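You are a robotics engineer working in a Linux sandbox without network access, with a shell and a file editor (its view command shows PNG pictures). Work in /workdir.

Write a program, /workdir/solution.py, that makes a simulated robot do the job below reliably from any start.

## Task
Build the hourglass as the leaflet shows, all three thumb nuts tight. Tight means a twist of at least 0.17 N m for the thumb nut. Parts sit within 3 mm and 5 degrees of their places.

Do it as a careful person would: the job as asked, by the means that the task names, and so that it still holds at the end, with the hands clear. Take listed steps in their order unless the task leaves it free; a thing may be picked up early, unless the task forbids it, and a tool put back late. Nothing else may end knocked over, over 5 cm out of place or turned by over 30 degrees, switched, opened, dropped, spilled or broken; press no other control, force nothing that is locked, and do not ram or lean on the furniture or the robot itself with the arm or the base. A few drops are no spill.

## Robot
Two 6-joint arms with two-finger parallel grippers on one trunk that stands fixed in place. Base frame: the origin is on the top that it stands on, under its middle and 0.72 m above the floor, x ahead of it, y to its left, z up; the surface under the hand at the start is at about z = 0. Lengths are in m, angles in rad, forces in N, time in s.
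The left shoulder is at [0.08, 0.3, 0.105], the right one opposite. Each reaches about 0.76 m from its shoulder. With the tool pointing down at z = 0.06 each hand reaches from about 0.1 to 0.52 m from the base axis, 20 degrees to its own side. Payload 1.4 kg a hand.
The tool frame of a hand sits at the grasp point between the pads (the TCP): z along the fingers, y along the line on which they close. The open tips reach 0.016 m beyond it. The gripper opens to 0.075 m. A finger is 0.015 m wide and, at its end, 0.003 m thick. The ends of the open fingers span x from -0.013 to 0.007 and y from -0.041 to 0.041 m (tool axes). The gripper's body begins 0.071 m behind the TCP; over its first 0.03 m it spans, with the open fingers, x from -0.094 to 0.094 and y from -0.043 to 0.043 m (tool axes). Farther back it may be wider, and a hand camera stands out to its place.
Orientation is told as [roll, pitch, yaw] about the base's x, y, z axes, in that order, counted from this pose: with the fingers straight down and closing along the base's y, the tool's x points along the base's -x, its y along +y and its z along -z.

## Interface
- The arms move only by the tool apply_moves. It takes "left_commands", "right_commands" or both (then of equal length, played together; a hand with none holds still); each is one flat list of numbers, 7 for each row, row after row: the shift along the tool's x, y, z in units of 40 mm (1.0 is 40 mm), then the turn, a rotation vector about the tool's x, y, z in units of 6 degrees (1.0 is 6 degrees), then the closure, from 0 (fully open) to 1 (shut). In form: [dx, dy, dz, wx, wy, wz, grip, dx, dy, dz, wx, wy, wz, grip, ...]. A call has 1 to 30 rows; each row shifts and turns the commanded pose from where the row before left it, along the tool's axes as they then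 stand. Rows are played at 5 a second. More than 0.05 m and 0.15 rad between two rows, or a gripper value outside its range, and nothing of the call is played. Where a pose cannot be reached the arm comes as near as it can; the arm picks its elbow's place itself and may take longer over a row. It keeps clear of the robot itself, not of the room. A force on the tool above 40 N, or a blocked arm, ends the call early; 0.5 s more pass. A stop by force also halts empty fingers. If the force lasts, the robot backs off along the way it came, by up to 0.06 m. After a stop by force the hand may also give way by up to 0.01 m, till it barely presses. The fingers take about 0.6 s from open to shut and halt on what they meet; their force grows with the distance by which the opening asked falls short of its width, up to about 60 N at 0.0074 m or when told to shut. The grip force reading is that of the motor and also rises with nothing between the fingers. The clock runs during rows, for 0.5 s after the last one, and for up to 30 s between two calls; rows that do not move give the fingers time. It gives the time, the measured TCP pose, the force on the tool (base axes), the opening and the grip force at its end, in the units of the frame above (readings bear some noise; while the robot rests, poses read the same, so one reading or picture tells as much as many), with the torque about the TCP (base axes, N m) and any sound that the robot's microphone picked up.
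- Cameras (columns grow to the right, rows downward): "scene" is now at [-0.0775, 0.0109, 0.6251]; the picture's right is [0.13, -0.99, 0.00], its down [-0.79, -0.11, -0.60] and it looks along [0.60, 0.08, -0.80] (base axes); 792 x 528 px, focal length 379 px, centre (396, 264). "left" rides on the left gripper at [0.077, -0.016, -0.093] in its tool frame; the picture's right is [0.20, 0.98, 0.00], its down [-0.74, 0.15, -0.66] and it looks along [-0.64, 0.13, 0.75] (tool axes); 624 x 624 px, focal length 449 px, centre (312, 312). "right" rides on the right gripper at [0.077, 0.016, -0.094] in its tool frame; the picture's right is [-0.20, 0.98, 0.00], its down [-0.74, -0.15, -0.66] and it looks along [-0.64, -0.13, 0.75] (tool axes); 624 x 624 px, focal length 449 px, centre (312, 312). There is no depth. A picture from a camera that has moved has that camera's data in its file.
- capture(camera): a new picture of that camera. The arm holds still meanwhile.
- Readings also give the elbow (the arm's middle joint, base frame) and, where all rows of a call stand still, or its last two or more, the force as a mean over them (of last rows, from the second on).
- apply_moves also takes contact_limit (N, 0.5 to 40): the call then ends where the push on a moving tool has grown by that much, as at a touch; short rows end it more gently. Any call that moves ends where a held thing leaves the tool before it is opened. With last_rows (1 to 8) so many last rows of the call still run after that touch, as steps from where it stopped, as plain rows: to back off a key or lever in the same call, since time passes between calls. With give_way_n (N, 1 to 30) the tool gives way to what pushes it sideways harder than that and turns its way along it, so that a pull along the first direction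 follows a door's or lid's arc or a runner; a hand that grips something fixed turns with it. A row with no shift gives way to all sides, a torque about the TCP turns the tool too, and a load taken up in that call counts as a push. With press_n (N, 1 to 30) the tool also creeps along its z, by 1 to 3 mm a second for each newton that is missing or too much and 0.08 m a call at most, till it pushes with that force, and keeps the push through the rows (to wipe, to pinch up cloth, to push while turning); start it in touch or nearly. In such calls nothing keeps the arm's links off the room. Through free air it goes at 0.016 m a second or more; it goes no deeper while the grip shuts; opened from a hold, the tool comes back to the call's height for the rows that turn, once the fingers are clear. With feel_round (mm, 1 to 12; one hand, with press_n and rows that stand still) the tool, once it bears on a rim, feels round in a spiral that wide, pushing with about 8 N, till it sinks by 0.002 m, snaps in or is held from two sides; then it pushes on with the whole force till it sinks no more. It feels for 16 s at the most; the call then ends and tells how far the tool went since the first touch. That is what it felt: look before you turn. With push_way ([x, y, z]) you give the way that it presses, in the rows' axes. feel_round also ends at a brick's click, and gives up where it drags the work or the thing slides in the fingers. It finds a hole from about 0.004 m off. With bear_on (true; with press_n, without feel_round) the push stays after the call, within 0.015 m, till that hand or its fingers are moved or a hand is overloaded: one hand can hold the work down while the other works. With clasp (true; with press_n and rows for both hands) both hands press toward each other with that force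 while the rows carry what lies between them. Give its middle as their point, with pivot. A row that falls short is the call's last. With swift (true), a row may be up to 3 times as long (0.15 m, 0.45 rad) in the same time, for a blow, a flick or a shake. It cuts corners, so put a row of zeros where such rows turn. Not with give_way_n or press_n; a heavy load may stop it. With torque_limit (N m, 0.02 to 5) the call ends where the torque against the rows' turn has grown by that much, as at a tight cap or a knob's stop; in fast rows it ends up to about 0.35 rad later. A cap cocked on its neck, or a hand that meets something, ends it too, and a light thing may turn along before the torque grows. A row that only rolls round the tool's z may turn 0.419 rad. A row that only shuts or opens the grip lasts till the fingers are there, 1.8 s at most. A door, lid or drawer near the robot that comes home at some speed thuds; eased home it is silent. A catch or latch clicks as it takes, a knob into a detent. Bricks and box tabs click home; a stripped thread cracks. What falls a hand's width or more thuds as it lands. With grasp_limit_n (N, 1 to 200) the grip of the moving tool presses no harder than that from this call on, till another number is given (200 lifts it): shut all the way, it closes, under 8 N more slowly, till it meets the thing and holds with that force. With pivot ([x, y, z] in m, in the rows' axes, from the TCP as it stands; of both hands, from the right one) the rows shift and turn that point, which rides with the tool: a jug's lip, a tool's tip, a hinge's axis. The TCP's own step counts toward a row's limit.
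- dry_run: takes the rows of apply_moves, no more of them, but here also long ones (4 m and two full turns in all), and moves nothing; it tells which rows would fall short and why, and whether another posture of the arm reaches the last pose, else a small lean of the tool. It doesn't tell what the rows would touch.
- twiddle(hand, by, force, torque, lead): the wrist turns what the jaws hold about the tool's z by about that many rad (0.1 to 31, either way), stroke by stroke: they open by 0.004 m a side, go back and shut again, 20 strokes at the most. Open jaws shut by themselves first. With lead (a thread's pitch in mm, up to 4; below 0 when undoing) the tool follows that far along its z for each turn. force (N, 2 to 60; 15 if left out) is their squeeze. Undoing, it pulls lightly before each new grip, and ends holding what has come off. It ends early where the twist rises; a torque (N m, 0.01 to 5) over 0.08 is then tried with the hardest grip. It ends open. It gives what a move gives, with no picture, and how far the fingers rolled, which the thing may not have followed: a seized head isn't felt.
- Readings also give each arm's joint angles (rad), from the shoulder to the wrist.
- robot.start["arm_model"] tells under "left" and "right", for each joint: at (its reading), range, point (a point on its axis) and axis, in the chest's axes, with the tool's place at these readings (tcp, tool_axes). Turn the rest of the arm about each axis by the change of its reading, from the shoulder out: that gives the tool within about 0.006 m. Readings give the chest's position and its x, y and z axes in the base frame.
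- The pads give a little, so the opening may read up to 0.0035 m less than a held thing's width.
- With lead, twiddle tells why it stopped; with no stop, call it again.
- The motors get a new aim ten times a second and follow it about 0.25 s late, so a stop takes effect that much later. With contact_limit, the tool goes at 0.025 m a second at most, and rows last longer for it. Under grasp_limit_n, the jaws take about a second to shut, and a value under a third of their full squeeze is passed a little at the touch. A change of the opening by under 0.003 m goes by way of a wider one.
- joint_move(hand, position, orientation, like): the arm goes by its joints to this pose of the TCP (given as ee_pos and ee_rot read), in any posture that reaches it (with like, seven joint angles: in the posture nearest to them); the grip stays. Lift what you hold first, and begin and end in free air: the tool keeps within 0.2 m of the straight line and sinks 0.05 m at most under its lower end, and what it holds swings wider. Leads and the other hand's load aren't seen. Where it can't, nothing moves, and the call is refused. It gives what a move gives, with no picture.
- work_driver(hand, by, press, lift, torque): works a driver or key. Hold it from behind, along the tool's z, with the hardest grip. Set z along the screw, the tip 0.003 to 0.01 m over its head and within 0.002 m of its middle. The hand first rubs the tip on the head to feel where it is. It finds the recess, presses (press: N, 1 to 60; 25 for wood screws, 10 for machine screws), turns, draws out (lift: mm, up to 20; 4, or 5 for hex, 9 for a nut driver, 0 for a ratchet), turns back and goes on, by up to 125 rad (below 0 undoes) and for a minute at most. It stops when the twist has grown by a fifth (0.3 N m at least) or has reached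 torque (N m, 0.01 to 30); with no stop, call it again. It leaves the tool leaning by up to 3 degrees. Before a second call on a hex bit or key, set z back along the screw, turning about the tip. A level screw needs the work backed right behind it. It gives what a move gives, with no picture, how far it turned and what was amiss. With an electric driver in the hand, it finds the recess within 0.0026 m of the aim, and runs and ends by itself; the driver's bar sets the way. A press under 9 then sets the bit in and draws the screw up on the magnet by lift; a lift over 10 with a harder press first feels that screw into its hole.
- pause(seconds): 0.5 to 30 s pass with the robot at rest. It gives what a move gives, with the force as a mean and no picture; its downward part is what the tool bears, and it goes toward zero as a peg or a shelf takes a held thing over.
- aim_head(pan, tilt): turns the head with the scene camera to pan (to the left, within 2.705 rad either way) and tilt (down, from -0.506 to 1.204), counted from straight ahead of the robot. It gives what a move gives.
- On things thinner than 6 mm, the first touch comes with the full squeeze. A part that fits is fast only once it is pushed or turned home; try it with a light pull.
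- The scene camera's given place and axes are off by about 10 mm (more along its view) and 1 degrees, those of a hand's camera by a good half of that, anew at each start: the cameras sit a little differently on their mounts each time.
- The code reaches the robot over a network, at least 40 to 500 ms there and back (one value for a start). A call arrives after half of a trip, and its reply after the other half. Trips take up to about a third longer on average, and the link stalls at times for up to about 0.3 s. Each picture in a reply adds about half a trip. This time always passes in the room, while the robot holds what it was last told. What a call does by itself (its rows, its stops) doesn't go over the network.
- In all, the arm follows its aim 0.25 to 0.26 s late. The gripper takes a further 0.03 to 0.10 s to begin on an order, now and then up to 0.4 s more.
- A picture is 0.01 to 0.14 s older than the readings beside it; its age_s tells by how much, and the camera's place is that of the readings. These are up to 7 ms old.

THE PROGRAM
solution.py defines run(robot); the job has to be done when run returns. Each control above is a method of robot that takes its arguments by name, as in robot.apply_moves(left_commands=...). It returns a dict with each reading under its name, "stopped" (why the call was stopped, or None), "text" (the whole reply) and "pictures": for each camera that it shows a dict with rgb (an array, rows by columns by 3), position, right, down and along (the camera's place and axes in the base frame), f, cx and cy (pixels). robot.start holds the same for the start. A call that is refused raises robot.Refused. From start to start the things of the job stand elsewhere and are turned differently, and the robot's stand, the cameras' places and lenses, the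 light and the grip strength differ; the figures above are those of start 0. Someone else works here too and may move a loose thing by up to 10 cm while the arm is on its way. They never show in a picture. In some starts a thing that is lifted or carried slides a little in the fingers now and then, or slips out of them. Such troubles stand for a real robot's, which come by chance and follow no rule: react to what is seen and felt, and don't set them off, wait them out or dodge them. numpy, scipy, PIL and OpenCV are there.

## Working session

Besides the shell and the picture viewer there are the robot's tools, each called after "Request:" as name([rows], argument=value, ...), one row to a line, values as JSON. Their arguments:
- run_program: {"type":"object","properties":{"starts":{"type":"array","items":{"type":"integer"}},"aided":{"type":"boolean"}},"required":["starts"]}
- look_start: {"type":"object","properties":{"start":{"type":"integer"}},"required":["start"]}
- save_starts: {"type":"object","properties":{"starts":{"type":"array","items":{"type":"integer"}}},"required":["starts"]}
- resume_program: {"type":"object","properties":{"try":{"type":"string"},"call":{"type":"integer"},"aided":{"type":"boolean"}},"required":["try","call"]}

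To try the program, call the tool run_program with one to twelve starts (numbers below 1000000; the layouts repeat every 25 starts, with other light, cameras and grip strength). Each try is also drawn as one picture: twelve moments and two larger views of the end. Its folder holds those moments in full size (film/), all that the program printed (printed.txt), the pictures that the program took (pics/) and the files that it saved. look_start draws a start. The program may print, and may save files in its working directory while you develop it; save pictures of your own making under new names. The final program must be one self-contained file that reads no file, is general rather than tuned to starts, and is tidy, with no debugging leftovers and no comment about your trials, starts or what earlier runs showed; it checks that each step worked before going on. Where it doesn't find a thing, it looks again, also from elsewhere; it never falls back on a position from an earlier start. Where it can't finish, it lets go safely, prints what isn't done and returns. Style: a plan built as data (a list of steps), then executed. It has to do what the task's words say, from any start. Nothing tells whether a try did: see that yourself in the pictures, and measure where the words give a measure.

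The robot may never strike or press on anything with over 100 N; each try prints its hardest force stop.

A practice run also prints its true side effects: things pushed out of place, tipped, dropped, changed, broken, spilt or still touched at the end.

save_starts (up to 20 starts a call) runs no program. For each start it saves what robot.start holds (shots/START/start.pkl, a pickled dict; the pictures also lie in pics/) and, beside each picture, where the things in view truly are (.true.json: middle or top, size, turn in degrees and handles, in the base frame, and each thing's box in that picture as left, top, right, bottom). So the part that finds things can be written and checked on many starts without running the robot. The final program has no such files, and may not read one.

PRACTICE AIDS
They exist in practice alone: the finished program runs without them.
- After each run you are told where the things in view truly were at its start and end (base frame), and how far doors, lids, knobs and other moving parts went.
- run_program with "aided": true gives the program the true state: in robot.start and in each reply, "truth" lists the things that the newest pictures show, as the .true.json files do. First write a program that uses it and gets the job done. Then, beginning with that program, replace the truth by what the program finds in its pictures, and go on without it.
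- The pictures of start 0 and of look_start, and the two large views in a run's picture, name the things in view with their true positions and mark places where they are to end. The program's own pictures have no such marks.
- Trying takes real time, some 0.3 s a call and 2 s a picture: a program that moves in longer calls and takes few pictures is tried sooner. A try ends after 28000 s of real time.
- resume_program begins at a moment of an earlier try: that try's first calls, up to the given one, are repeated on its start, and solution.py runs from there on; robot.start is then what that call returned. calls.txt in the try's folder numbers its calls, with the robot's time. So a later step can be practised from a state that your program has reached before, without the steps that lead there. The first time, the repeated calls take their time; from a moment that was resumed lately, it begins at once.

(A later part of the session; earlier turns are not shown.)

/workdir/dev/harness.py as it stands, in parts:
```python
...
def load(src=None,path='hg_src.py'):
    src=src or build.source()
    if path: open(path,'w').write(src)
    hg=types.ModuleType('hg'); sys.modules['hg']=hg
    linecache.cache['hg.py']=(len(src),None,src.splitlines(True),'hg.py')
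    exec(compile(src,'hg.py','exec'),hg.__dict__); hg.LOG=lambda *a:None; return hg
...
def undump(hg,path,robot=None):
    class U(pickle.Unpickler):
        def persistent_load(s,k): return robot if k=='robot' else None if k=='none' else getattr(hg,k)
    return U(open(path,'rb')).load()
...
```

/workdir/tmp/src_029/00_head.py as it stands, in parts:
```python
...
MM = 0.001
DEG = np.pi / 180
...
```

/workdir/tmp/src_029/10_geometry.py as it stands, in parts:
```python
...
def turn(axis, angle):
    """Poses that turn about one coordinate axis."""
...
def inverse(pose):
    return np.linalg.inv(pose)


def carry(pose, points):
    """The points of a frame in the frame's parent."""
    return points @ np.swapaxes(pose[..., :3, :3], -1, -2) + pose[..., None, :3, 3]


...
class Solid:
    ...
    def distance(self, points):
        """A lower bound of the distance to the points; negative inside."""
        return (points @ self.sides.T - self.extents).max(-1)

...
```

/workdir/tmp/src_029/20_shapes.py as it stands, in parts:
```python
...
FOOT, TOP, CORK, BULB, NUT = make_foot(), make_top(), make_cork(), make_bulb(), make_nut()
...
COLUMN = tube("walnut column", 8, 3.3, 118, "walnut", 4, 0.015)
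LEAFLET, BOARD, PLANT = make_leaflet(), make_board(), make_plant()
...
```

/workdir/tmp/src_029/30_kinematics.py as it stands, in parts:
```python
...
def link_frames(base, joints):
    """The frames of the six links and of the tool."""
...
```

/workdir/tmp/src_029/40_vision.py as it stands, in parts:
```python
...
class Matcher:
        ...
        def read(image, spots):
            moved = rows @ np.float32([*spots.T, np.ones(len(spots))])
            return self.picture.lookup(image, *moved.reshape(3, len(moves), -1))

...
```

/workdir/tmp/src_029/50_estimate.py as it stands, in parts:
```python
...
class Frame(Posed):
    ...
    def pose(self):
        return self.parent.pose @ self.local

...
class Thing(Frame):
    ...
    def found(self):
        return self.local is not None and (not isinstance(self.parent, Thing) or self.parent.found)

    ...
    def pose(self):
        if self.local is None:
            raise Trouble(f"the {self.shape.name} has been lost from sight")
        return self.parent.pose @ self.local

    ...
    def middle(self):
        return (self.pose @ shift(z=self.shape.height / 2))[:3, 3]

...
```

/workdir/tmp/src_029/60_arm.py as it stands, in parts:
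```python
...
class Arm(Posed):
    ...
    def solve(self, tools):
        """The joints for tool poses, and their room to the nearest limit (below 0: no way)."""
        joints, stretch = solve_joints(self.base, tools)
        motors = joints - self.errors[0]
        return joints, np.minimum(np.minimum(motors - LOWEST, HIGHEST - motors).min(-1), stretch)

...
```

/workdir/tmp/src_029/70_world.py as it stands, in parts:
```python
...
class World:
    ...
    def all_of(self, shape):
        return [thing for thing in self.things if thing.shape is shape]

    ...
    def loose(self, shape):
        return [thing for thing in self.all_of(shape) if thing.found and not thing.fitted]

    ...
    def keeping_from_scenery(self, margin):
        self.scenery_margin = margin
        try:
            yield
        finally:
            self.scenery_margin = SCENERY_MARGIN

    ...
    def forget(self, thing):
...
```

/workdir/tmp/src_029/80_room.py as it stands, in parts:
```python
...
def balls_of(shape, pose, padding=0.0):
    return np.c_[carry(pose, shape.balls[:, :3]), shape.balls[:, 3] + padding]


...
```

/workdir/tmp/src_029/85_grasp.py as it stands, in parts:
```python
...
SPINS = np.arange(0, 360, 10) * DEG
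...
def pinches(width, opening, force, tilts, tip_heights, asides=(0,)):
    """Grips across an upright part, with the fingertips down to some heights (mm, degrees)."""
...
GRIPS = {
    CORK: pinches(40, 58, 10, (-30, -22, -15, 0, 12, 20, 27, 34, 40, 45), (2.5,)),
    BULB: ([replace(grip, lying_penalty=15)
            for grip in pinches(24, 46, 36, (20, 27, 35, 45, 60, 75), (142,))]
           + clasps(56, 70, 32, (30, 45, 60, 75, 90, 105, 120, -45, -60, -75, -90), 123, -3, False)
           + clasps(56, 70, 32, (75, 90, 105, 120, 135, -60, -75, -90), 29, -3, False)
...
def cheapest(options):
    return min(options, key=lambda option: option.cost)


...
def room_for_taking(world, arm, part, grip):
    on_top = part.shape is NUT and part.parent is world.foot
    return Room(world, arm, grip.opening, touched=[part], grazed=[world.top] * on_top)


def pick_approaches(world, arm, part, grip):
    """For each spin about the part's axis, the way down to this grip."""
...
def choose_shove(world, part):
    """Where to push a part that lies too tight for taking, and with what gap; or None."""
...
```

```bash
cd /workdir; cat src/70_world*
```

```text
# ------------------------------------------------------------------- world

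INVENTORY = [FOOT, TOP, LEAFLET, BOARD, PLANT, BULB] + 3 * [COLUMN, COLLAR, NUT] + 2 * [CORK]
SCENERY = (LEAFLET, BOARD, PLANT)
SCENERY_MARGIN = 8 * MM
WALL_BEHIND_LEAFLET = 0.21


def model_doubt(shape):
    """How far the best fit of a shape's model may lie from the truth."""
    return doubt(4, 4, 1.5, 1.5) if shape in SCENERY else doubt(0.15, 0.3, 0.15, 0.1)


def spread_of(shape):
    """How far from the foot a thing of this shape is looked for."""
    return 0.6 if shape.radius < 0.05 else 0.9


@dataclass
class Rest:
    """A way in which a shape can rest on the table, and how exactly it does."""
    pose: np.ndarray
    sigmas: np.ndarray


def upright_rests(shape):
    if shape in (BULB, COLUMN):
        return [Rest(shift(z=BOARD_HEIGHT * (shape is COLUMN)), doubt(0, 5, 0.2))]
    period, count = {FOOT: (120, 20), TOP: (120, 15), LEAFLET: (180, 40),
                     BOARD: (180, 18)}.get(shape, (0, 1))
    return [Rest(turn(Z, i * period * DEG / count), doubt(0, 0.1, 0.05, period / count))
            for i in range(count)]


def fallen_rests(shape):
    """Lying on its side; the bulb may also lean, and a nut may lie on its dome."""
    if shape not in (BULB, COLUMN, COLLAR, NUT):
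        return []
    pivot = 0.03 if shape is BULB else shape.height / 2
    yaws = np.arange(0, 360 if shape in (BULB, NUT) else 180, 12 if shape.height > 0.1 else 20)
    tilts = {BULB: [(90, 2), (50, 12)]}.get(shape, [(90, 2)])
    rests = [Rest(shift(z=shape.radius) @ turn(Z, yaw * DEG) @ turn(Y, tilt * DEG) @ shift(z=-pivot),
                  doubt(0, 2 + spread / 4, spread, 8))
             for yaw in yaws for tilt, spread in tilts]
    if shape is NUT:
        rests.append(Rest(shift(z=shape.height) @ POINT_DOWN, doubt(0, 1, 10)))
    return rests


def nut_rests(on_top):
    """All ways for a nut to rest on the table, or on the marble top and maybe in its hole."""
    rests = upright_rests(NUT) + fallen_rests(NUT)
    if not on_top:
        return rests
    return [Rest(shift(z=TOP_FACE - MM) @ rest.pose, rest.sigmas + doubt(0, 3, 1)) for rest in rests]


class World:
    """The robot, the things about it, and what its cameras tell of them."""

    scenery_margin = SCENERY_MARGIN

    def __init__(self, robot):
        self.robot = robot
        self.estimate = Estimate()
        self.base, self.head = Anchor(self.estimate), Anchor(self.estimate)
        self.arms = {side: Arm(self.estimate, side, robot.start) for side in ("left", "right")}
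        self.cameras = {side: arm.camera for side, arm in self.arms.items()}
        self.cameras["scene"] = Frame(self.head, np.eye(4), doubt(7, 14, 0.7, 0.7))
        self.things = [Thing(self.base, shape) for shape in INVENTORY]
        self.foot, self.top, self.leaflet, self.board, self.plant, self.bulb = self.things[:6]
        self.bench = []     # where parts were found
        self.table_tones = {}
        self.pictures = 0
        self.eye = self.picture = None

    def all_of(self, shape):
        return [thing for thing in self.things if thing.shape is shape]

    def found(self):
        return [thing for thing in self.things if thing.found]

    def loose(self, shape):
        return [thing for thing in self.all_of(shape) if thing.found and not thing.fitted]

    def assembly(self):
        return [self.foot] + [thing for thing in self.things if thing.fitted and thing.found]

    def sees(self, thing):
        return thing.seen_at == self.pictures

    def sees_assembly(self):
        return any(self.sees(thing) for thing in self.assembly())

    def padding(self, thing):
        """Room to leave about a thing for what is not known of it."""
        return self.scenery_margin if thing.shape in SCENERY else 0.0 if thing.seen_near else 4 * MM

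    @contextlib.contextmanager
    def keeping_from_scenery(self, margin):
        self.scenery_margin = margin
        try:
            yield
        finally:
            self.scenery_margin = SCENERY_MARGIN

    def wall(self):
        """The plane of the wall behind the leaflet, as a normal and an offset."""
        if not self.leaflet.found:
            return np.array([0, 0, 0, 1.0])
        front = self.leaflet.pose
        return np.r_[front[:3, 1], WALL_BEHIND_LEAFLET - front[:3, 1] @ front[:3, 3]]

    def look(self, eye, things=None):
        """Takes a picture and refines these things, or all that it shows."""
        self.take_in(eye, self.robot.capture(camera=eye)["pictures"][eye], things)

    def take_in(self, eye, shot, things=None):
        self.eye, self.picture = eye, Picture(shot)
        self.pictures += 1
        if eye == "scene":
            self.head.pose = shot_pose(shot)
        else:
            self.arms[eye].read_shot(shot)
            self.find_fingertips(self.arms[eye])
        self.learn_table_tone()
        unsure = [thing for thing in things or self.found() if not self.observe(thing, True)]
        if self.bulb.fitted and self.foot in unsure and not any(
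                self.sees(thing) and thing.shape in (COLLAR, COLUMN) for thing in self.assembly()):
            self.follow_assembly()
        for thing in unsure:
            self.observe(thing)

    def find_fingertips(self, arm):
        """Learns from the open fingers in the picture how the camera sits on the hand."""
        if arm.knows_tips or arm.gap < FULL_GAP - MM:
            return
        sighting = Matcher(self.picture, OPEN_FINGERS).fit(arm.tips.pose_in(self.camera),
                                                           arm.tips.covariance_in(self.camera))
        if sighting.support > 0.75:
            arm.tips.measure(self.camera, *sighting.softened(doubt(0.1, 0.2, 1.5, 1.5)))
            arm.knows_tips = True

    @property
    def camera(self):
        return self.cameras[self.eye]

    def learn_table_tone(self):
        spots = np.array(list(itertools.product(np.arange(0.1, 0.55, 0.02),
                                                np.arange(-0.55, 0.55, 0.02), [0])))
        spots = carry(inverse(self.camera.pose), spots)
        spots = spots[self.matcher(None).visible(spots)]
        tones = self.table_tones.setdefault(self.eye, [])
        if len(spots) > 60:
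            x, y = self.picture.project(spots).astype(int).T
            tone = self.picture.tone[y, x]
            tone = tone[(tone[:, 2] > 4.2) & (tone[:, 0] > -0.3)]
            if len(tone) > 30:
                tones.append(np.median(tone[tone[:, 0] <= np.median(tone[:, 0]) + 0.02], axis=0))
        self.picture.table_tone = np.median(tones or [[-0.1, -0.03, 4.8]], axis=0)

    def matcher(self, shape, but=None):
        """A matcher for the last picture that knows what stands in the way."""
        screens = [(solid, thing.pose, 0.3 * MM) for thing in self.found() if thing is not but
                   for solid in thing.shape.solids]
        for side, arm in self.arms.items():
            own = side == self.eye
            margin = 0.5 * MM if own else 2.5 * MM if arm.held else 10 * MM
            screens += [(solid, arm.frames[link] @ local, margin)
                        for name, link, local, solid in arm.body(arm.gap)
                        if not own or name in ("tip", "finger", "palm")]
        camera = self.camera.pose
        intos = [inverse(pose) @ camera for _, pose, _ in screens]
        return Matcher(self.picture, shape,
                       [(solid, into, (solid.centre - into[:3, 3]) @ into[:3, :3], margin)
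                        for (solid, _, margin), into in zip(screens, intos)])

    def observe(self, thing, only_if_sure=False):
        """Fits the thing to the last picture; gives whether it was there, or None if hidden."""
        ends = carry(thing.pose_in(self.camera), np.outer([0, 0.5, 1], [0, 0, thing.shape.height]))
        if not self.picture.shows(ends, -100).any():
            return None
        if self.eye != "scene" and not thing.seen_near and only_if_sure:
            thing.loosen(thing.leeway())
        pose, rows = thing.looks(self.camera)
        covariance = (rows @ self.estimate.covariance @ rows.T
                      + np.diag(model_doubt(thing.shape) ** 2))
        stir = twist_axes(thing.parent.pose_in(self.camera)) @ thing.leeway()
        matcher = self.matcher(thing.shape, thing)
        stirred = self.foot if thing.fitted and not self.sees_assembly() else thing
        in_hand = thing.parent is self.camera.parent
        for scale in (1,) if stirred.fitted else (1, 5):
            sighting = matcher.fit(pose, covariance + scale ** 2 * stir @ stir.T)
            surprise = sighting.surprise(pose, covariance) if sighting.points else np.inf
            convincing = sighting.convincing(thing.shape, strictly=scale > 1 and not in_hand)
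            if only_if_sure and not (convincing and sighting.support > SURE and surprise < 25):
                return None
            expected = (in_hand or thing.shape is FOOT) and surprise < 25
            if convincing or expected and sighting.plausible():
                if surprise > 40:
                    stirred.loosen(3 * scale * stirred.leeway())
                self.accept(thing, sighting)
                return True
            if sighting.shown < 0.6 and not in_hand:
                return None
        thing.misses += 1
        return False

    def follow_assembly(self):
        """Finds the foot by the outline of all that is on it, in case it has been shifted."""
        foot, camera, was = self.foot, self.camera, self.foot.local

        def fit(sigmas):
            outlines = [self.matcher(thing.shape, thing).outline(thing.pose_in(camera))[:3]
                        for thing in self.assembly()]
            pose, stir = foot.pose_in(camera), twist_axes(inverse(camera.pose)) * sigmas
            return Matcher(self.picture, Silhouette(outlines, pose)).fit(
                pose, foot.covariance_in(camera) + stir @ stir.T)

        unmoved = fit(doubt(1, 0, 0, 1))
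        if unmoved.points < 50 or unmoved.support > 0.65:
            return
        for sigmas in (doubt(8, 0, 0, 8), doubt(15, 0, 0, 15), doubt(45, 0, 0, 25))[:2 + foot.misses]:
            foot.local = camera.pose @ fit(sigmas).pose
            moved, foot.local = fit(doubt(3, 0, 0, 5)), was
            if moved.points >= 50 and moved.support > max(unmoved.support + 0.15, 0.62):
                foot.loosen(2 * sigmas)
                return foot.measure(camera, *moved.softened(doubt(1, 1, 1, 1)))

    def forget(self, thing):
        stood = thing.found and thing.parent is self.base and thing.sightings > 2
        thing.missed_at = thing.pose if stood else None
        thing.put(self.base, None, np.zeros(6))
        thing.misses, thing.fitted, thing.doubtful = 0, False, True
        for other in self.things:
            if other.parent is thing and not other.fitted:
                self.forget(other)

    def accept(self, thing, sighting):
        thing.measure_looks(self.camera, *sighting.softened(model_doubt(thing.shape)))
        thing.misses, thing.seen_at = 0, self.pictures
        thing.sightings += 1
        if self.eye != "scene" and not thing.seen_near and thing.shape not in SCENERY:
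            self.bench.append(thing.middle)
        thing.seen_near |= self.eye != "scene"

    def in_reach(self, spots, spread=0.6):
        """Which places, within the spread of the foot, could hold a part.

        What lies beyond the plant belongs to the next workplace.
        """
        near = np.min([norm(spots[:, :2] - arm.base[:2]) for arm in self.arms.values()], 0)
        inside = (near < 0.85) & (spots[:, 0] > -0.12)
        if self.foot.found:
            inside &= norm(spots[:, :2] - self.foot.middle[:2]) < spread
        if self.leaflet.found:
            front = self.leaflet.pose
            inside &= (spots[:, :2] - front[:2, 3]) @ front[:2, 1] > -WALL_BEHIND_LEAFLET - 0.03
        if self.plant.found and self.foot.found:
            parts = [thing.middle for thing in self.found() if thing.shape not in SCENERY]
            away = unit((self.plant.middle - np.mean(parts, 0))[:2])
            inside &= (spots[:, :2] - self.plant.middle[:2]) @ away < 0.07
        return inside

    def is_taken(self, shape, pose):
        """Whether something else is known to be where this would be."""
        middle = (pose @ shift(z=min(shape.height / 2, 0.03)))[:3, 3]
        robot = [(arm.base, 0.075) for arm in self.arms.values()] + [(np.zeros(3), 0.06)]
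        if any(norm(middle[:2] - centre[:2]) < radius for centre, radius in robot):
            return True
        for thing in self.found():
            local = carry(inverse(thing.pose), middle[None])[0]
            if thing.shape is BOARD:
                if shape in (CORK, TOP, FOOT) and (abs(local[:2]) < [0.09, 0.07]).all():
                    return True
            elif shape not in SCENERY:
                balls = thing.shape.balls
                room = 0.5 * min(shape.radius, 0.06)
                if ((norm(balls[:, :3] - local) < balls[:, 3] + room).any()
                        or thing.shape is TOP and norm(local[:2]) < TOP.radius):
                    return True
        return False

    def discover(self, shape, fallen=False, around=None):
        """Searches the last picture for things of this shape that are not found yet."""
        wanted = [thing for thing in self.all_of(shape) if thing.local is None]
        rests = fallen_rests(shape) if fallen else upright_rests(shape)
        if not wanted or not rests:
            return
        camera = self.camera.pose
        table = inverse(camera)
        size = 3 * TILE if shape is LEAFLET else TILE
        tiles = np.array(list(itertools.product(np.arange(-0.08, 0.9, size),
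                                                np.arange(-0.96, 1.0, size), [0])))
        useful = self.in_reach(tiles, spread_of(shape)) & self.picture.shows(carry(table, tiles), -40)
        if around is not None:
            useful &= norm(tiles[:, :2] - around[:2]) < 0.16
        sightings = []
        for pose, rest in self.candidates(shape, rests, table, tiles[useful, :2], size):
            sigmas = twist_axes(table) * (rest.sigmas + doubt(5, 3, 0.7))
            sighting = self.matcher(shape).fit(pose, sigmas @ sigmas.T)
            if sighting.convincing(shape, strictly=True):
                sightings.append((self.merit(shape, sighting), sighting, rest))
        for merit, sighting, rest in sorted(sightings, key=lambda entry: -entry[0]):
            pose = self.camera.pose @ sighting.pose
            level = rest.pose.copy()
            if fallen:
                level = turn(Z, heading(pose[:3, 2]) - heading(rest.pose[:3, 2])) @ rest.pose
            elif rest.sigmas[5]:
                level = turn(Z, heading(pose[:3, 0]))
            level[:2, 3] = pose[:2, 3]
            if (wanted and merit > 0 and not self.is_taken(shape, pose)
                    and self.is_borne(shape, pose, 5 * MM)
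                    and self.in_reach(pose[None, :3, 3], np.inf)[0]):
                thing = wanted.pop(0)
                thing.put(self.base, level, rest.sigmas * [1, 1, 1, 1, 1, 3] + doubt(50))
                thing.seen_near, thing.sightings = False, 0
                thing.doubtful |= fallen
                self.accept(thing, sighting)
                if self.is_false(thing):
                    self.forget(thing)
                    wanted.append(thing)
                elif shape in (COLLAR, COLUMN) and fallen and self.points_inward(thing):
                    thing.turn_over()

    def discover_on_top(self):
        """Searches the marble top in the last picture for a thumb nut that is missing."""
        nuts, table = self.all_of(NUT), inverse(self.camera.pose)
        missing = [nut for nut in nuts if nut.local is None]
        if not (missing and self.top.fitted and self.sees(self.top)):
            return
        tiles = self.top.middle[:2] + np.array(list(itertools.product((-0.03, 0.03), repeat=2)))
        rests, tried = nut_rests(True), [nut.middle for nut in nuts if nut.found]
        for score, pose, _ in Matcher(self.picture, NUT).scan(table, rests, tiles, 0.06, 4):
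            middle = (self.camera.pose @ pose @ shift(z=NUT.height / 2))[:3, 3]
            if (score > 0.3 and len(tried) < 7 and norm((middle - self.top.middle)[:2]) < TOP.radius
                    and all(norm(middle - other) > 18 * MM for other in tried)):
                tried.append(middle)
                rest, sighting = max(zip(rests, self.try_rests(missing[0], middle, rests, NUT)),
                                     key=lambda pair: pair[1].support * (pair[1].shown > 0.6))
                if sighting.support > SURE and sighting.shown > 0.6 and sighting.tint > 0.2:
                    self.lay(missing[0], rest, sighting)
                    if not self.is_false(missing[0]):
                        return
                    self.forget(missing[0])

    def try_rests(self, thing, middle, rests, model):
        """Fits a model to the last picture in each rest, on the line of sight to a point."""
        table, eye = inverse(self.camera.pose), self.camera.pose[:3, 3]
        matcher, sightings = self.matcher(model, thing), []
        for rest in rests:
            centre = (rest.pose @ shift(z=model.height / 2))[:3, 3]
            spot = eye + (middle - eye) * (centre - eye)[2] / (middle - eye)[2]
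            sigmas = twist_axes(table) * (rest.sigmas + doubt(4, 2, 0.7))
            sightings.append(matcher.fit(table @ shift(*spot - centre) @ rest.pose, sigmas @ sigmas.T))
        return sightings

    def lay(self, nut, rest, sighting):
        """Starts afresh with a nut that rests so, where the last picture shows it."""
        pose = rest.pose.copy()
        pose[:2, 3] = (self.camera.pose @ sighting.pose)[:2, 3]
        nut.put(self.base, pose, rest.sigmas + doubt(20))
        self.accept(nut, sighting)
        if pose[2, 3] > TOP_LEVEL:
            nut.attach(self.foot)

    def points_inward(self, thing):
        """Whether its upper end lies toward the nearer arm."""
        ways = [thing.middle - arm.base for arm in self.arms.values()]
        return min(ways, key=norm) @ thing.pose[:3, 2] < 0

    def is_false(self, thing):
        """Whether it has turned out to be a thing found before, or to rest on nothing."""
        for other in self.all_of(thing.shape):
            if other is not thing and other.found and other.sightings >= thing.sightings:
                apart = (other.middle - thing.middle) @ thing.pose[:3, :3]
                if norm(apart[:2]) < 11 * MM and abs(apart[2]) < 11 * MM + thing.shape.height / 3:
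                    return True
        return not self.is_borne(thing.shape, thing.pose, 0.0)

    def is_borne(self, shape, pose, slack):
        """Whether a part so posed stands on the table or the board, or leans on the leaflet."""
        if shape is COLUMN and lean(pose) < 20 * DEG:
            return -5 * MM - slack < pose[2, 3] < BOARD_HEIGHT + 6 * MM + slack
        if shape is BULB and 20 * DEG < lean(pose) < 72 * DEG and self.leaflet.found:
            upper = balls_of(shape, inverse(self.leaflet.pose) @ pose)[4:]
            gap = (LEAFLET.solids[0].distance(upper[:, :3]) - upper[:, 3]).min()
            return abs(gap - 3 * MM) < 15 * MM + slack
        return True

    def candidates(self, shape, rests, table, tiles, size):
        """A few promising (pose, rest) for the shape, well apart from each other."""
        matcher = Matcher(self.picture, shape)
        if shape in (FOOT, TOP):
            discs = Matcher(self.picture, DISC).scan(table, upright_rests(DISC), tiles, size, 2)
            tiles = [(inverse(table) @ pose)[:2, 3] for _, pose, _ in discs[:6]]
            scored = matcher.scan(table, rests, tiles, 0.012, 2)
        else:
            level = 8 if shape is LEAFLET else 4 if len(rests) > 1 else 2
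            scored = matcher.scan(table, rests, tiles, size, level)
        screened, chosen = self.matcher(shape), []
        for score, pose, rest in scored[:150]:
            ends = carry(pose, np.outer([0.2, 0.8], [0, 0, shape.height]))
            if (score > 0.2 and len(chosen) < 10
                    and all(norm(ends - other).max() > 0.012 for _, _, other in chosen)
                    and screened.visible(ends).any()
                    and self.is_borne(shape, inverse(table) @ pose, 15 * MM)
                    and not self.is_taken(shape, inverse(table) @ pose)):
                chosen.append((pose, rest, ends))
        return [(pose, rest) for pose, rest, _ in chosen]

    @staticmethod
    def merit(shape, sighting):
        """Above 0 for a sighting that is good enough to believe with no other evidence."""
        return sighting.support + 0.5 * sighting.tint - (0.6 if shape is BULB else 0.7)
```

```bash
cd /workdir; cat src/82_motion*; tail -n2 tmp/rp*.txt | cut -c1-150
```

```text
# ------------------------------------------------------------------ motion

FRICTION = np.array([0.006, 0.013, 0.014, 0.017, 0.013, 0.012])   # as a lag, rad
STIFFNESS = np.array([80, 80, 80, 10, 10, 10])
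STEP_SCATTER = np.array([0.002, 0.0022, 0.0028, 0.0022, 0.002, 0.0013])
LEAST_STEP = 0.0015
ROW_UNITS = np.repeat([40 * MM, 6 * DEG], 3)
JOINT_SETS = np.array(list(itertools.product((False, True), repeat=6))[1:])
FAST, GENTLE, SLOW = 42 * MM, 22 * MM, 7 * MM   # for each row


class Mover:
    """Drives one arm. Its joints are soft and stick, so each is aimed beyond its goal."""

    def __init__(self, world, arm):
        self.world, self.robot, self.arm = world, world.robot, arm
        self.aims = arm.motors.copy()
        self.ways = np.zeros(6, int)                            # how each joint last moved
        self.lags = np.array([0 * FRICTION, FRICTION, -FRICTION])   # indexed by way
        self.closure = 1 - min(arm.gap / FULL_GAP, 1)
        self.reading = None
        self.calls = 0   # since the aims were last set outright

    def room(self, gap=None, straddling=False):
        held = self.arm.held
        return Room(self.world, self.arm, gap or self.arm.gap, held and (held, held.local),
                    straddling=straddling)

    def play(self, aims, **options):
        """Sends the motors' aims, one for each row."""
        arm, steps = self.arm, [self.aims]
        for aim in aims:
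            whole = twist_to(arm.tool_at(aim), arm.tool_at(steps[-1]))
            count = int(max(norm(whole[:3]) / 0.045, norm(whole[3:]) / 0.135)) + 1
            steps += list(np.linspace(steps[-1], aim, count + 1)[1:])
        for chunk in np.array_split(steps[1:], (len(steps) + 28) // 30):
            tools = arm.tool_at(np.vstack([self.aims, chunk]))
            rows = [[*twist_to(step, np.eye(4)) / ROW_UNITS, self.closure]
                    for step in inverse(tools[:-1]) @ tools[1:]]
            commands = {arm.side + "_commands": np.ravel(rows).tolist()}
            if sweep(self.aims, chunk).max() > 30 * MM or arm.guard_gaps(chunk).min() < 10 * MM:
                self.rehearse(commands, chunk)
            self.reading, self.aims = self.robot.apply_moves(**commands, **options), chunk[-1]
            for either in self.world.arms.values():
                either.read(self.reading)
            self.calls += 1
            if self.reading["stopped"] or "out of reach" in self.reading["text"]:
                why = self.reading["stopped"] or "out of reach"
                self.aims = arm.motors.copy()
                self.restart()
                raise Stopped(f"the {arm.side} arm was stopped: {why}")

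    def rehearse(self, commands, aims):
        """Asks the robot whether it can play these rows."""
        answer = self.robot.dry_run(**commands).get(self.arm.side + " hand would fall short")
        first = re.search(r"row (\d+)", str(answer))
        if first:
            arm = self.arm
            arm.barred.append(aims[int(first[1]) - 1] + arm.joints - arm.motors)
            raise Barred(f"the {arm.side} arm can't go the way that was planned")

    def restart(self):
        """Makes the place where the hand is its aim."""
        side, motors = self.arm.side, self.arm.solve(self.arm.told_pose(self.reading))[0]
        with contextlib.suppress(self.robot.Refused):
            self.arm.read(self.robot.joint_move(
                hand=side, position=list(self.reading[side + "_ee_pos"]),
                orientation=list(self.reading[side + "_ee_rot"]),
                like=list(self.reading[side + "_joint angles"])))
            self.aims, self.ways, self.calls = motors, np.zeros(6, int), 0

    def refresh(self):
        """The sum of many rows drifts from the robot's own; a restart now and then ends that."""
        if self.calls > 30 and not self.is_laden():
            self.restart()

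    def is_laden(self):
        return self.arm.held is not None and self.arm.held.shape.mass > 0.1

    def sag(self, joints):
        return self.arm.load_torques(joints) / STIFFNESS

    def lag(self):
        """How far each joint is aimed beyond where it is, apart from the load's weight."""
        return self.aims + self.sag(self.arm.joints) - self.arm.motors

    def twist(self):
        """The clockwise torque about the vertical that the hand is read to exert."""
        return self.reading[self.arm.side + "_ft_torque"][Z]

    def follow(self, postures, pace=GENTLE, free=True, **options):
        """Moves through true postures at a pace, or a pace for each posture."""
        postures = np.vstack([self.arm.joints, postures])
        lengths = np.r_[0, np.cumsum(norm(np.diff(postures, axis=0) * LEVERS) + 1e-9)]
        paces = np.broadcast_to(pace, len(postures) - 1)
        aims, reached, moved, mark = [], postures[0], np.zeros(6, bool), 0.0
        before = self.arm.motors
        while mark < lengths[-1]:
            ahead = (lengths[1:] >= mark) & (lengths[:-1] <= mark + 50 * MM)
            mark += min(paces[ahead].min(), 10 * MM + mark, 3 * MM + 0.55 * (lengths[-1] - mark))
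            joints = np.array([np.interp(mark, lengths, column) for column in postures.T])
            change = joints - reached
            going = (abs(change) > LEAST_STEP) | (moved & (change * self.ways > 0))
            self.ways = np.where(going, np.sign(change).astype(int), self.ways)
            reached, moved = np.where(going, joints, reached), moved | going
            aim = self.arm.motors_for(reached) + self.lags[self.ways, range(6)] - self.sag(reached)
            aims.append(np.clip(np.where(moved, aim, self.aims), LOWEST, HIGHEST))
        self.play(aims + aims[-1:], **options)
        if free:
            went = (self.arm.motors - before) * self.ways > LEAST_STEP
            self.learn_lags(self.ways * went, self.lag())

    def learn_lags(self, ways, lags):
        """Takes in how far short of their aims the joints stopped that went these ways."""
        lags = np.clip(lags, (ways - 1.2) * FRICTION, (ways + 1.2) * FRICTION)
        self.lags[ways, range(6)] += 0.5 * (lags - self.lags[ways, range(6)])

    def travel(self, goal, gap=None):
        """Goes to a posture by a way that keeps clear of everything, with the jaws set so."""
        arm = self.arm
        gap = arm.gap if gap is None else gap
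        widest = max(gap, arm.gap)
        if not arm.held and self.room(widest).clearance(arm.joints) < 6 * MM:
            self.withdraw(widest)
        if abs(gap - arm.gap) > 2 * MM:
            if self.room(widest).clearance(arm.joints) < 0:
                raise Trouble("there is no room to move the fingers")
            self.open_to(gap)
        self.refresh()
        fastest = GENTLE if arm.held else FAST
        for _ in range(6):
            room = self.room()
            postures = room.route(arm.joints, goal)
            if postures is not None:
                with contextlib.suppress(Barred):
                    paces = np.clip(SLOW + 0.8 * room.clearance(postures), SLOW, fastest)
                    return self.follow(postures, paces)
            cramped = room.clearance(arm.joints) < 6 * MM
            if self.room().clearance(goal) < 0 or postures is None and not cramped:
                break
            if cramped:
                self.withdraw()
        arm.barred.append(goal)
        raise Barred(f"there is no free way for the {arm.side} arm")

    def glide(self, tools, pace=GENTLE, free=True, **options):
        """Moves the tool along straight lines through these poses."""
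        poses = [self.arm.pose]
        for tool in np.reshape(tools, (-1, 4, 4)):
            whole = twist_to(tool, poses[-1])
            count = int(norm(whole[:3]) / (15 * MM) + norm(whole[3:]) / 0.1) + 1
            poses += list(nudge(poses[-1], np.linspace(0, 1, count + 1)[1:, None] * whole))
        postures, spare = self.arm.solve(np.array(poses[1:]))
        if spare.min() < -0.01:
            raise Trouble("the hand can't go straight on from here")
        self.follow(postures, pace, free, **options)

    def withdraw(self, gap=None):
        """Draws the hand straight out of a tight spot, to where it has room for this gap."""
        back = -self.arm.pose[:3, 2]
        level = unit(back * [1, 1, 0])
        ways = unit(np.array([UP, back, UP + back, level + 0.2 * UP, level + UP]))
        lengths = np.arange(5, 200, 10) * MM
        tools = shift(*(ways[:, None] * lengths[:, None]).T).swapaxes(0, 1) @ self.arm.pose
        postures, spare = self.arm.solve(tools)
        clear = self.room(straddling=True).clearance(postures)
        costs = np.cumsum(np.where(spare > 0.02, np.exp(-clear / (4 * MM)) + 0.1, np.inf), 1)
        costs += 30 * np.exp(-self.room(gap).clearance(postures) / (10 * MM))
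        way, end = np.unravel_index(costs.argmin(), costs.shape)
        if np.isfinite(costs[way, end]):
            self.follow(postures[way, :end + 1], GENTLE * 0.7)

    def rise(self, height=0.29):
        """Lifts the hand straight up; it must lean outward to get so high."""
        start, postures = self.arm.pose, []
        outward = turn(Z, self.arm.joints[0])
        leans = outward @ turn(Y, -np.arange(0, 1.2, 0.01)) @ inverse(outward)
        for z in np.linspace(start[2, 3], height, 12)[1:]:
            tools = leans @ start
            tools[:, :3, 3] = *start[:2, 3], z
            joints, spare = self.arm.solve(tools)
            postures.append(joints[(spare > 0.04).argmax()])
        self.follow(np.array(postures))

    def settle(self, goal, point, scale, nudges=7):
        """Brings the tool to the goal by nudging as few joints as will do.

        The scale maps an error, as a twist about the point, to one that is small
        enough below 1. Gives whether it became so. Between the nudges each joint is
        aimed where it is, so that its friction holds it.
        """
        arm, scale = self.arm, scale @ twist_about(point)
        for _ in range(nudges):
            error = scale @ twist_about(-arm.pose[:3, 3]) @ twist_to(goal, arm.pose)
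            if norm(error) < 1:
                return True
            steps, before = self.best_steps(scale @ arm.twists, error), arm.motors
            ways, self.ways = np.sign(steps).astype(int), np.zeros(6, int)
            self.lags[0] = (self.lags[1] + self.lags[-1]) / 2
            wanted = before + steps - self.sag(arm.joints)
            push = wanted + self.lags[ways, range(6)]
            self.play(np.clip(4 * [push] + [wanted + self.lags[0]], LOWEST, HIGHEST))
            self.learn_lags(ways, push + self.sag(arm.joints) - arm.motors)
        return False

    @staticmethod
    def best_steps(effects, error):
        """Steps that undo the error, counting what each joint adds by stopping inexactly."""
        columns = effects * JOINT_SETS[:, None]
        rows = np.swapaxes(columns, 1, 2)
        steps = np.linalg.solve(rows @ columns + np.eye(6) / 0.05 ** 2, rows @ error[:, None])
        left = error - (columns @ steps)[..., 0]
        scatter = STEP_SCATTER * norm(rows)
        return steps[(dot(left, left) + dot(scatter, scatter)).argmin(), :, 0]

    def shut(self, force):
        self.closure = 1.0
        self.play([self.aims] * 2, grasp_limit_n=force)

    def open_to(self, gap):
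        self.closure = 1 - min(gap / FULL_GAP, 1)
        self.play([self.aims])


def tolerance(across, up, tilt, spin):
    """A scale for Mover.settle, from mm and degrees."""
    return np.diag(1 / doubt(across, up, tilt, spin))
==> tmp/rp103.txt <==

==> tmp/rp107.txt <==
```

View /workdir/runs/029_start104/film.png

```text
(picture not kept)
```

```bash
cd /workdir; tail -qn1 tmp/rp*.txt | cut -c1-150; cat dev/t.sh; grep -n "PRINT\|=== step" runs/029_start103/trace.txt | cut -c1-120 | head -20; grep -n "PRINT\|=== step" runs/029_start107/trace.txt | cut -c1-120 | head -30
```

```text
#!/bin/bash
# t.sh run from to [grep]
awk -v a=$2 -v b=$3 '$1>=a && $1<=b' /workdir/runs/$1/trace.txt | grep -E "${4:-.}" | sed -E 's/ cpu [0-9.]+//; s/-> None//; s/arr\(6, 6\)//; s/  +/ /g; s/^ ?([0-9]+) [0-9.]+ /\1 /' | cut -c1-${W:-150}
1:   0    0.0 === step 0 lift the hands clear
8:   4    8.5 === step 1 find the parts
47:  48   89.0 === step 2 lay a cork ring in the foot's recess
214: 294  544.5 PRINT   the cork ring doesn't drop into the recess; trying again
218: 297  548.9 === step 2 lay a cork ring in the foot's recess
239: 319  585.8 === step 3 stand the bulb in the ring
281: 362  652.4 === step 4 put the other cork ring on the bulb
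296: 370  664.2 PRINT   the cork ring was not where it had been seen; trying again
299: 371  666.0 === step 4 put the other cork ring on the bulb
316: 379  679.3 PRINT   no cork ring can be taken as it lies; trying again
319: 380  681.2 === step 4 put the other cork ring on the bulb
336: 386  690.5 PRINT   no cork ring can be taken as it lies; trying again
339: 387  692.4 === step 4 put the other cork ring on the bulb
356: 395  703.9 PRINT   no cork ring can be taken as it lies; trying again
359: 397  706.9 === step 4 put the other cork ring on the bulb
1:   0    0.0 === step 0 lift the hands clear
8:   4    8.5 === step 1 find the parts
```

```bash
cd /workdir; ls runs/029_start100/film | head -20; python3 - <<'E'
import cv2,glob,numpy as np
out=[]
for s in (100,103,109):
    f=sorted(glob.glob(f'runs/029_start{s}/film/*'))
    im=cv2.imread(f'runs/029_start{s}/film.png'); out.append(im[600:1000,20:620])
cv2.imwrite('tmp/a.png',np.vstack([np.hstack(out[:2]),np.hstack([out[2],out[2]*0])]))
E
```

```text
00_0s.png
01_56s.png
02_169s.png
03_341s.png
04_513s.png
05_631s.png
06_791s.png
07_892s.png
08_992s.png
09_1092s.png
10_1215s.png
11_1275s.png
```

View /workdir/tmp/a.png

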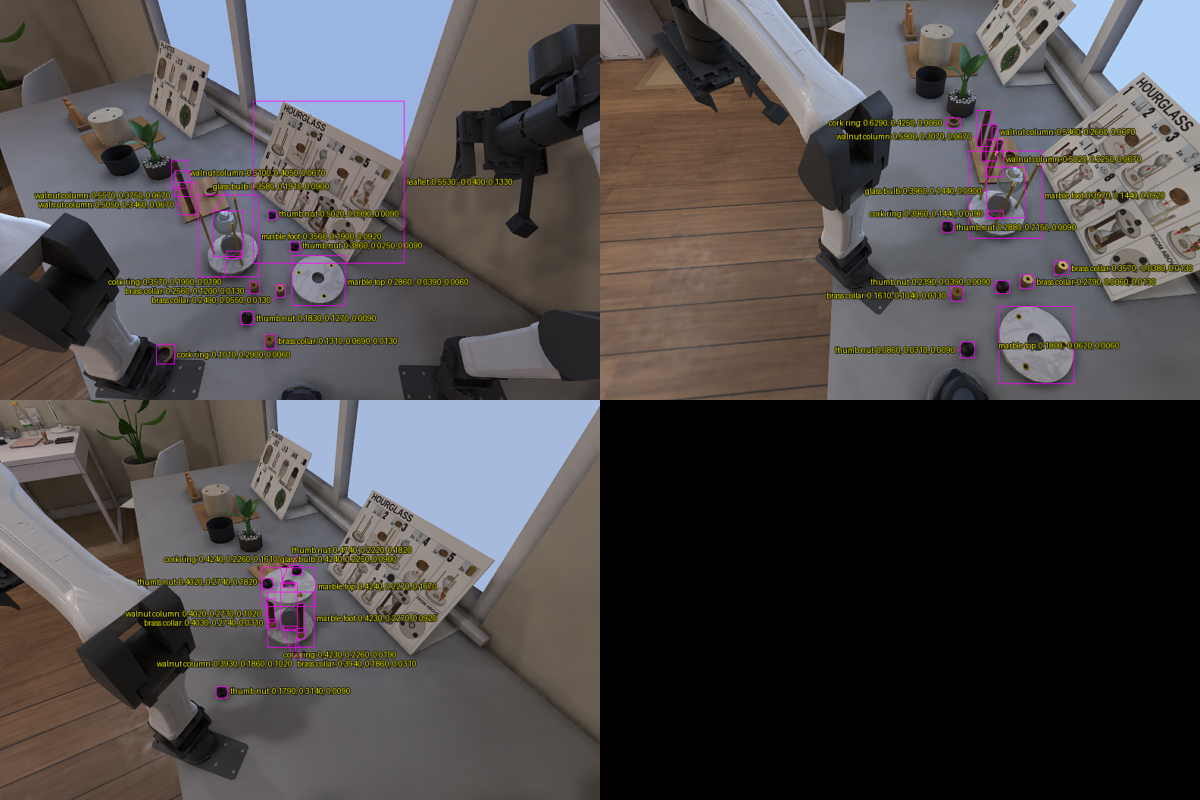

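```bash
cd /workdir; tail -qn1 tmp/rp*.txt | cut -c1-150; W=170 dev/t.sh 029_start103 362 380 | head -40; grep -n -A14 "def make_plant" src/20_shapes*; cat > tmp/q.py <<'E'
import sys,glob; sys.path.insert(0,'/workdir/dev')
import harness, numpy as np, itertools
hg=harness.load(path=None); from hg import *
def ck(run,i=-1):
    f=sorted(glob.glob('/workdir/runs/%s/ck/*'%run))[i]; print(f); return harness.undump(hg,f)
E
cat > tmp/q1.py <<'E'
exec(open('/workdir/tmp/q.py').read())
b,k,n=ck('029_start103'); w=b.world
for t in w.found(): print(t.shape.name,t.middle.round(3),t.fitted)
p=w.loose(CORK)[0]; arm=w.arms['left']
for m in (8,0,-10,-20):
  with w.keeping_from_scenery(m*MM):
    print(m,[round(cheapest(pick_approaches(w,arm,p,g)).cost,1) for g in GRIPS[CORK]])
ex=pinches(40,58,10,(50,55,60,65,70,-38,-45,-55),(2.5,))
print([round(cheapest(pick_approaches(w,arm,p,g)).cost,1) for g in ex])
for sh in (PLANT,COLUMN):
  for t in w.all_of(sh): w.forget(t); t.missed_at=None
  print(sh.name,[round(cheapest(pick_approaches(w,arm,p,g)).cost,1) for g in GRIPS[CORK]+ex])
E
python3 tmp/q1.py
```

```text
step 4 calls 445 t 787 cpu 37 retries 9
362 look left foot leaf boar plan bulb colu colu colu ring
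362 === step 4 put the other cork ring on the bulb
362 clear_doubts ring
362 pick_up ring
362 clear_doubts ring
362 choose_pick World [ring] ring False -> <0.8 left [585. 435. 6.] tilt 40> calls 0
362 take left ring Grip <0.7 >
363 open_to 0.058 calls 1
364 restart calls 1
366 travel [ 0.234 0.589 1.353 0.505 -0.074 -0.088] 0.058 calls 4
367 look left !plan !ring
367 view left [0.585 0.435 0.006] 0.25 ring
369 travel [ 0.134 0.567 1.15 1.066 -0.143 1.382] None calls 2
370 look left boar plan colu
370 forget ring calls 0
370 discover ring [646. 410. 6.]
370 PRINT the cork ring was not where it had been seen; trying again
370 recover ring
371 withdraw calls 1
371 === step 4 put the other cork ring on the bulb
371 clear_doubts ring
371 pick_up ring
371 clear_doubts ring
371 choose_pick World [ring] ring False -> <inf > calls 0
371 choose_pick World [ring] ring True -> <inf > calls 0
371 choose_pick World [ring] ring False -> <inf > calls 0
371 choose_pick World [ring] ring True -> <inf > calls 0
371 choose_pick World [ring] ring False -> <inf > calls 0
371 choose_pick World [ring] ring True -> <inf > calls 0
371 shove ring
371 view left [0.646 0.41 0.006] 0.25 ring []
373 travel [ 0.055 0.412 1.262 0.959 -0.242 1.689] None calls 2
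374 look left boar plan colu colu ring
374 view left [0.646 0.41 0.006] 0.25 ring [[0.477 0.467 0.277]]
378 travel [ 0.011 0.491 1.132 1.02 -0.263 -1.842] None calls 4
379 look left plan colu colu ring
379 PRINT no cork ring can be taken as it lies; trying again
379 recover ring
380 withdraw calls 1
380 === step 4 put the other cork ring on the bulb
230:def make_plant():
231-    shape = Shape("plant", 0.21, 0.07, "leaf", 8 * MM)
232-    shape.lathe([(20, 0), (45, 0), (45, 50), (41, 50)], tinted=False).lathe([(9, 55), (7, 105)])
233-    crown = [[out * 8 * MM + z * UP, out] for out in circle(8) for z in (0.15, 0.17)]
234-    shape.skin = np.vstack([shape.skin, crown])
235-    shape.pillar(45 * MM, 0, 50 * MM)
236-    return shape.add_balls([0, 0, 0.09], 0.03).add_balls([0, 0, 0.15], 0.075)
237-
238-
239-def make_fingertips():
240-    """The edges that a hand's camera sees of its own open fingers, in the tool's frame."""
241-    shape = Shape("fingertips", 16 * MM, 40 * MM, "black", 1.2 * MM)
242-    front = unit(np.array([1.0, 0, -1]))
243-    for side in (1, -1):
244-        for ends in (((4.5, 37.5, 14.55), (-4.5, 37.5, 14.25)),
/workdir/runs/029_start103/ck/0434_4.pkl
marble foot [0.407 0.133 0.092] False
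marble top [ 0.183 -0.067  0.006] False
leaflet [ 0.514 -0.015  0.133] False
parts board [0.586 0.221 0.004] False
plant [0.724 0.431 0.105] False
glass bulb [0.406 0.133 0.091] True
walnut column [0.561 0.251 0.067] False
brass collar [0.17  0.102 0.012] False
thumb nut [0.091 0.028 0.009] False
walnut column [0.605 0.291 0.067] False
brass collar [ 0.285 -0.001  0.012] False
thumb nut [0.3   0.208 0.009] False
walnut column [0.515 0.212 0.067] False
brass collar [ 0.362 -0.047  0.012] False
thumb nut [0.245 0.033 0.009] False
cork ring [0.408 0.133 0.019] True
cork ring [0.648 0.409 0.006] False
8 [np.float64(inf), np.float64(inf), np.float64(inf), np.float64(inf), np.float64(inf), np.float64(inf), np.float64(inf), np.float64(inf), np.float64(inf), np.float64(inf)]
0 [np.float64(inf), np.float64(inf), np.float64(inf), np.float64(inf), np.float64(inf), np.float64(inf), np.float64(inf), np.float64(inf), np.float64(inf), np.float64(inf)]
-10 [np.float64(inf), np.float64(inf), np.float64(inf), np.float64(inf), np.float64(inf), np.float64(inf), np.float64(inf), np.float64(inf), np.float64(inf), np.float64(inf)]
-20 [np.float64(inf), np.float64(inf), np.float64(inf), np.float64(inf), np.float64(inf), np.float64(inf), np.float64(inf), np.float64(inf), np.float64(inf), np.float64(4.5)]
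[np.float64(inf), np.float64(inf), np.float64(inf), np.float64(inf), np.float64(inf), np.float64(inf), np.float64(inf), np.float64(inf)]
plant [np.float64(inf), np.float64(inf), np.float64(inf), np.float64(inf), np.float64(inf), np.float64(inf), np.float64(inf), np.float64(inf), np.float64(0.7), np.float64(4.5), np.float64(inf), np.float64(inf), np.float64(inf), np.float64(inf), np.float64(inf), np.float64(inf), np.float64(inf), np.float64(inf)]
walnut column [np.float64(inf), np.float64(inf), np.float64(inf), np.float64(inf), np.float64(inf), np.float64(inf), np.float64(inf), np.float64(inf), np.float64(0.7), np.float64(4.5), np.float64(inf), np.float64(inf), np.float64(inf), np.float64(inf), np.float64(inf), np.float64(inf), np.float64(inf), np.float64(inf)]
```

```bash
cd /workdir; tail -qn1 tmp/rp*.txt | cut -c1-150; grep -n "PRINT\|=== step" runs/029_start107/trace.txt | cut -c1-120 | head -20; cat > tmp/q1.py <<'E'
exec(open('/workdir/tmp/q.py').read())
import time
b,k,n=ck('029_start103'); w=b.world
p=w.loose(CORK)[0]; arm=w.arms['left']
for m in (8,0,-10):
  with w.keeping_from_scenery(m*MM):
    t=time.process_time(); print(m,choose_shove(w,p),time.process_time()-t)
g=GRIPS[CORK][8]
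room=room_for_taking(w,arm,p,g)
tools=p.pose@turn(Z,SPINS)@g.tool
j,sp=arm.solve(tools)
for i in np.nonzero(sp>0.03)[0]:
    fr=link_frames(arm.base,j[i]); B=balls_of(PLANT,w.plant.pose); o=[]
    for name,link,local,solid in room.parts:
        d=solid.distance(carry(inverse(fr[link]@local),B[:,:3]))-B[:,3]
        if d.min()<0.005: o.append((name,round(d.min()*1000),B[d.argmin(),2:].round(3).tolist()))
    print(SPINS[i]/DEG,round(sp[i],2),o)
E
python3 tmp/q1.py; grep -n -A8 "def pillar\|def add_balls" src/20_shapes*
```

```text
step 4 calls 445 t 787 cpu 37 retries 9
1:   0    0.0 === step 0 lift the hands clear
8:   4    8.5 === step 1 find the parts
54:  40  120.4 === step 2 lay a cork ring in the foot's recess
130: 115  246.4 === step 3 stand the bulb in the ring
/workdir/runs/029_start103/ck/0434_4.pkl
8 (array([0.63 , 0.379, 0.   ]), 0.0) 1.7426466029999998
0 (array([0.63 , 0.379, 0.   ]), 0.0) 2.1141825400000003
-10 (array([0.63 , 0.379, 0.   ]), 0.0) 2.5447954480000003
0.0 0.65 [('palm', -21, [0.15, 0.075]), ('finger', -18, [0.15, 0.075]), ('finger', -1, [0.15, 0.075])]
10.0 0.68 [('palm', -19, [0.15, 0.075]), ('finger', -15, [0.15, 0.075]), ('finger', -10, [0.15, 0.075])]
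20.0 0.66 [('palm', -19, [0.15, 0.075]), ('finger', -12, [0.15, 0.075]), ('finger', -15, [0.15, 0.075])]
29.999999999999996 0.58 [('link', 5, [0.15, 0.075]), ('palm', -21, [0.15, 0.075]), ('finger', -3, [0.15, 0.075]), ('finger', -17, [0.15, 0.075])]
40.0 0.44 [('link', -5, [0.15, 0.075]), ('palm', -25, [0.15, 0.075]), ('finger', 4, [0.15, 0.075]), ('finger', -21, [0.15, 0.075])]
50.0 0.24 [('link', -8, [0.15, 0.075]), ('palm', -30, [0.15, 0.075]), ('finger', -27, [0.15, 0.075])]
330.0 0.21 [('link', -19, [0.15, 0.075]), ('palm', -38, [0.15, 0.075]), ('palm', 4, [0.15, 0.075]), ('finger', -37, [0.15, 0.075])]
340.0 0.42 [('link', -5, [0.15, 0.075]), ('palm', -31, [0.15, 0.075]), ('finger', -29, [0.15, 0.075])]
350.0 0.56 [('link', 4, [0.15, 0.075]), ('palm', -26, [0.15, 0.075]), ('finger', -22, [0.15, 0.075])]
94:    def add_balls(self, centres, radius):
95-        centres = np.reshape(centres, (-1, 3))
96-        self.balls = np.vstack([self.balls, np.c_[centres, np.full(len(centres), radius)]])
97-        return self
98-
99:    def pillar(self, radius, low, high, at=(0, 0)):
100-        """Takes up the room of an upright cylinder."""
101-        self.solids.append(Solid.prism([(radius, low), (radius, high)], at,
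102-                                       16 if radius > 0.03 else 8))
103-        size = min(radius, (high - low) / 2)
104-        if size > 0.7 * radius:
105-            count = int((high - low) / max(radius, 5 * MM)) + 1
106-            heights = np.linspace(low + 0.7 * size, high - 0.7 * size, count)
107-            return self.add_balls([[*at, z] for z in heights], radius)
```

```bash
cd /workdir; sleep 100; tail -qn1 tmp/rp*.txt | cut -c1-150; grep -n "PRINT\|=== step" runs/029_start107/trace.txt | cut -c1-120 | head -24; ps aux | grep replay | head -3 | cut -c1-150
```

```text
step 4 calls 723 t 1275 cpu 108 retries 9
step 4 calls 445 t 787 cpu 37 retries 9
step 7 calls 523 t 1001 cpu 174 retries 10
1:   0    0.0 === step 0 lift the hands clear
8:   4    8.5 === step 1 find the parts
54:  40  120.4 === step 2 lay a cork ring in the foot's recess
130: 115  246.4 === step 3 stand the bulb in the ring
149: 126  271.8 PRINT   the glass bulb was not where it had been seen; trying again
152: 127  276.1 === step 3 stand the bulb in the ring
171: 149  311.7 PRINT   the glass bulb was not where it had been seen; trying again
174: 151  316.7 === step 3 stand the bulb in the ring
289: 304  577.7 === step 4 put the other cork ring on the bulb
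345: 358  661.6 === step 5 put a collar on rod 1
409: 420  763.4 === step 6 put a collar on rod 2
463: 485  874.4 === step 7 put a collar on rod 3
480: 491  891.8 PRINT   there is no free way for the left arm; trying again
483: 493  896.1 === step 7 put a collar on rod 3
498: 496  906.8 PRINT   there is no free way for the left arm; trying again
501: 497  908.7 === step 7 put a collar on rod 3
516: 501  923.1 PRINT   there is no free way for the left arm; trying again
519: 502  924.9 === step 7 put a collar on rod 3
534: 504  935.0 PRINT   there is no free way for the left arm; trying again
537: 505  936.9 === step 7 put a collar on rod 3
552: 507  945.8 PRINT   there is no free way for the left arm; trying again
555: 508  947.7 === step 7 put a collar on rod 3
570: 510  956.5 PRINT   there is no free way for the left arm; trying again
573: 511  958.3 === step 7 put a collar on rod 3
agent     8262  0.0  0.0   4320  2636 ?        S    19:00   0:00 grep replay
```

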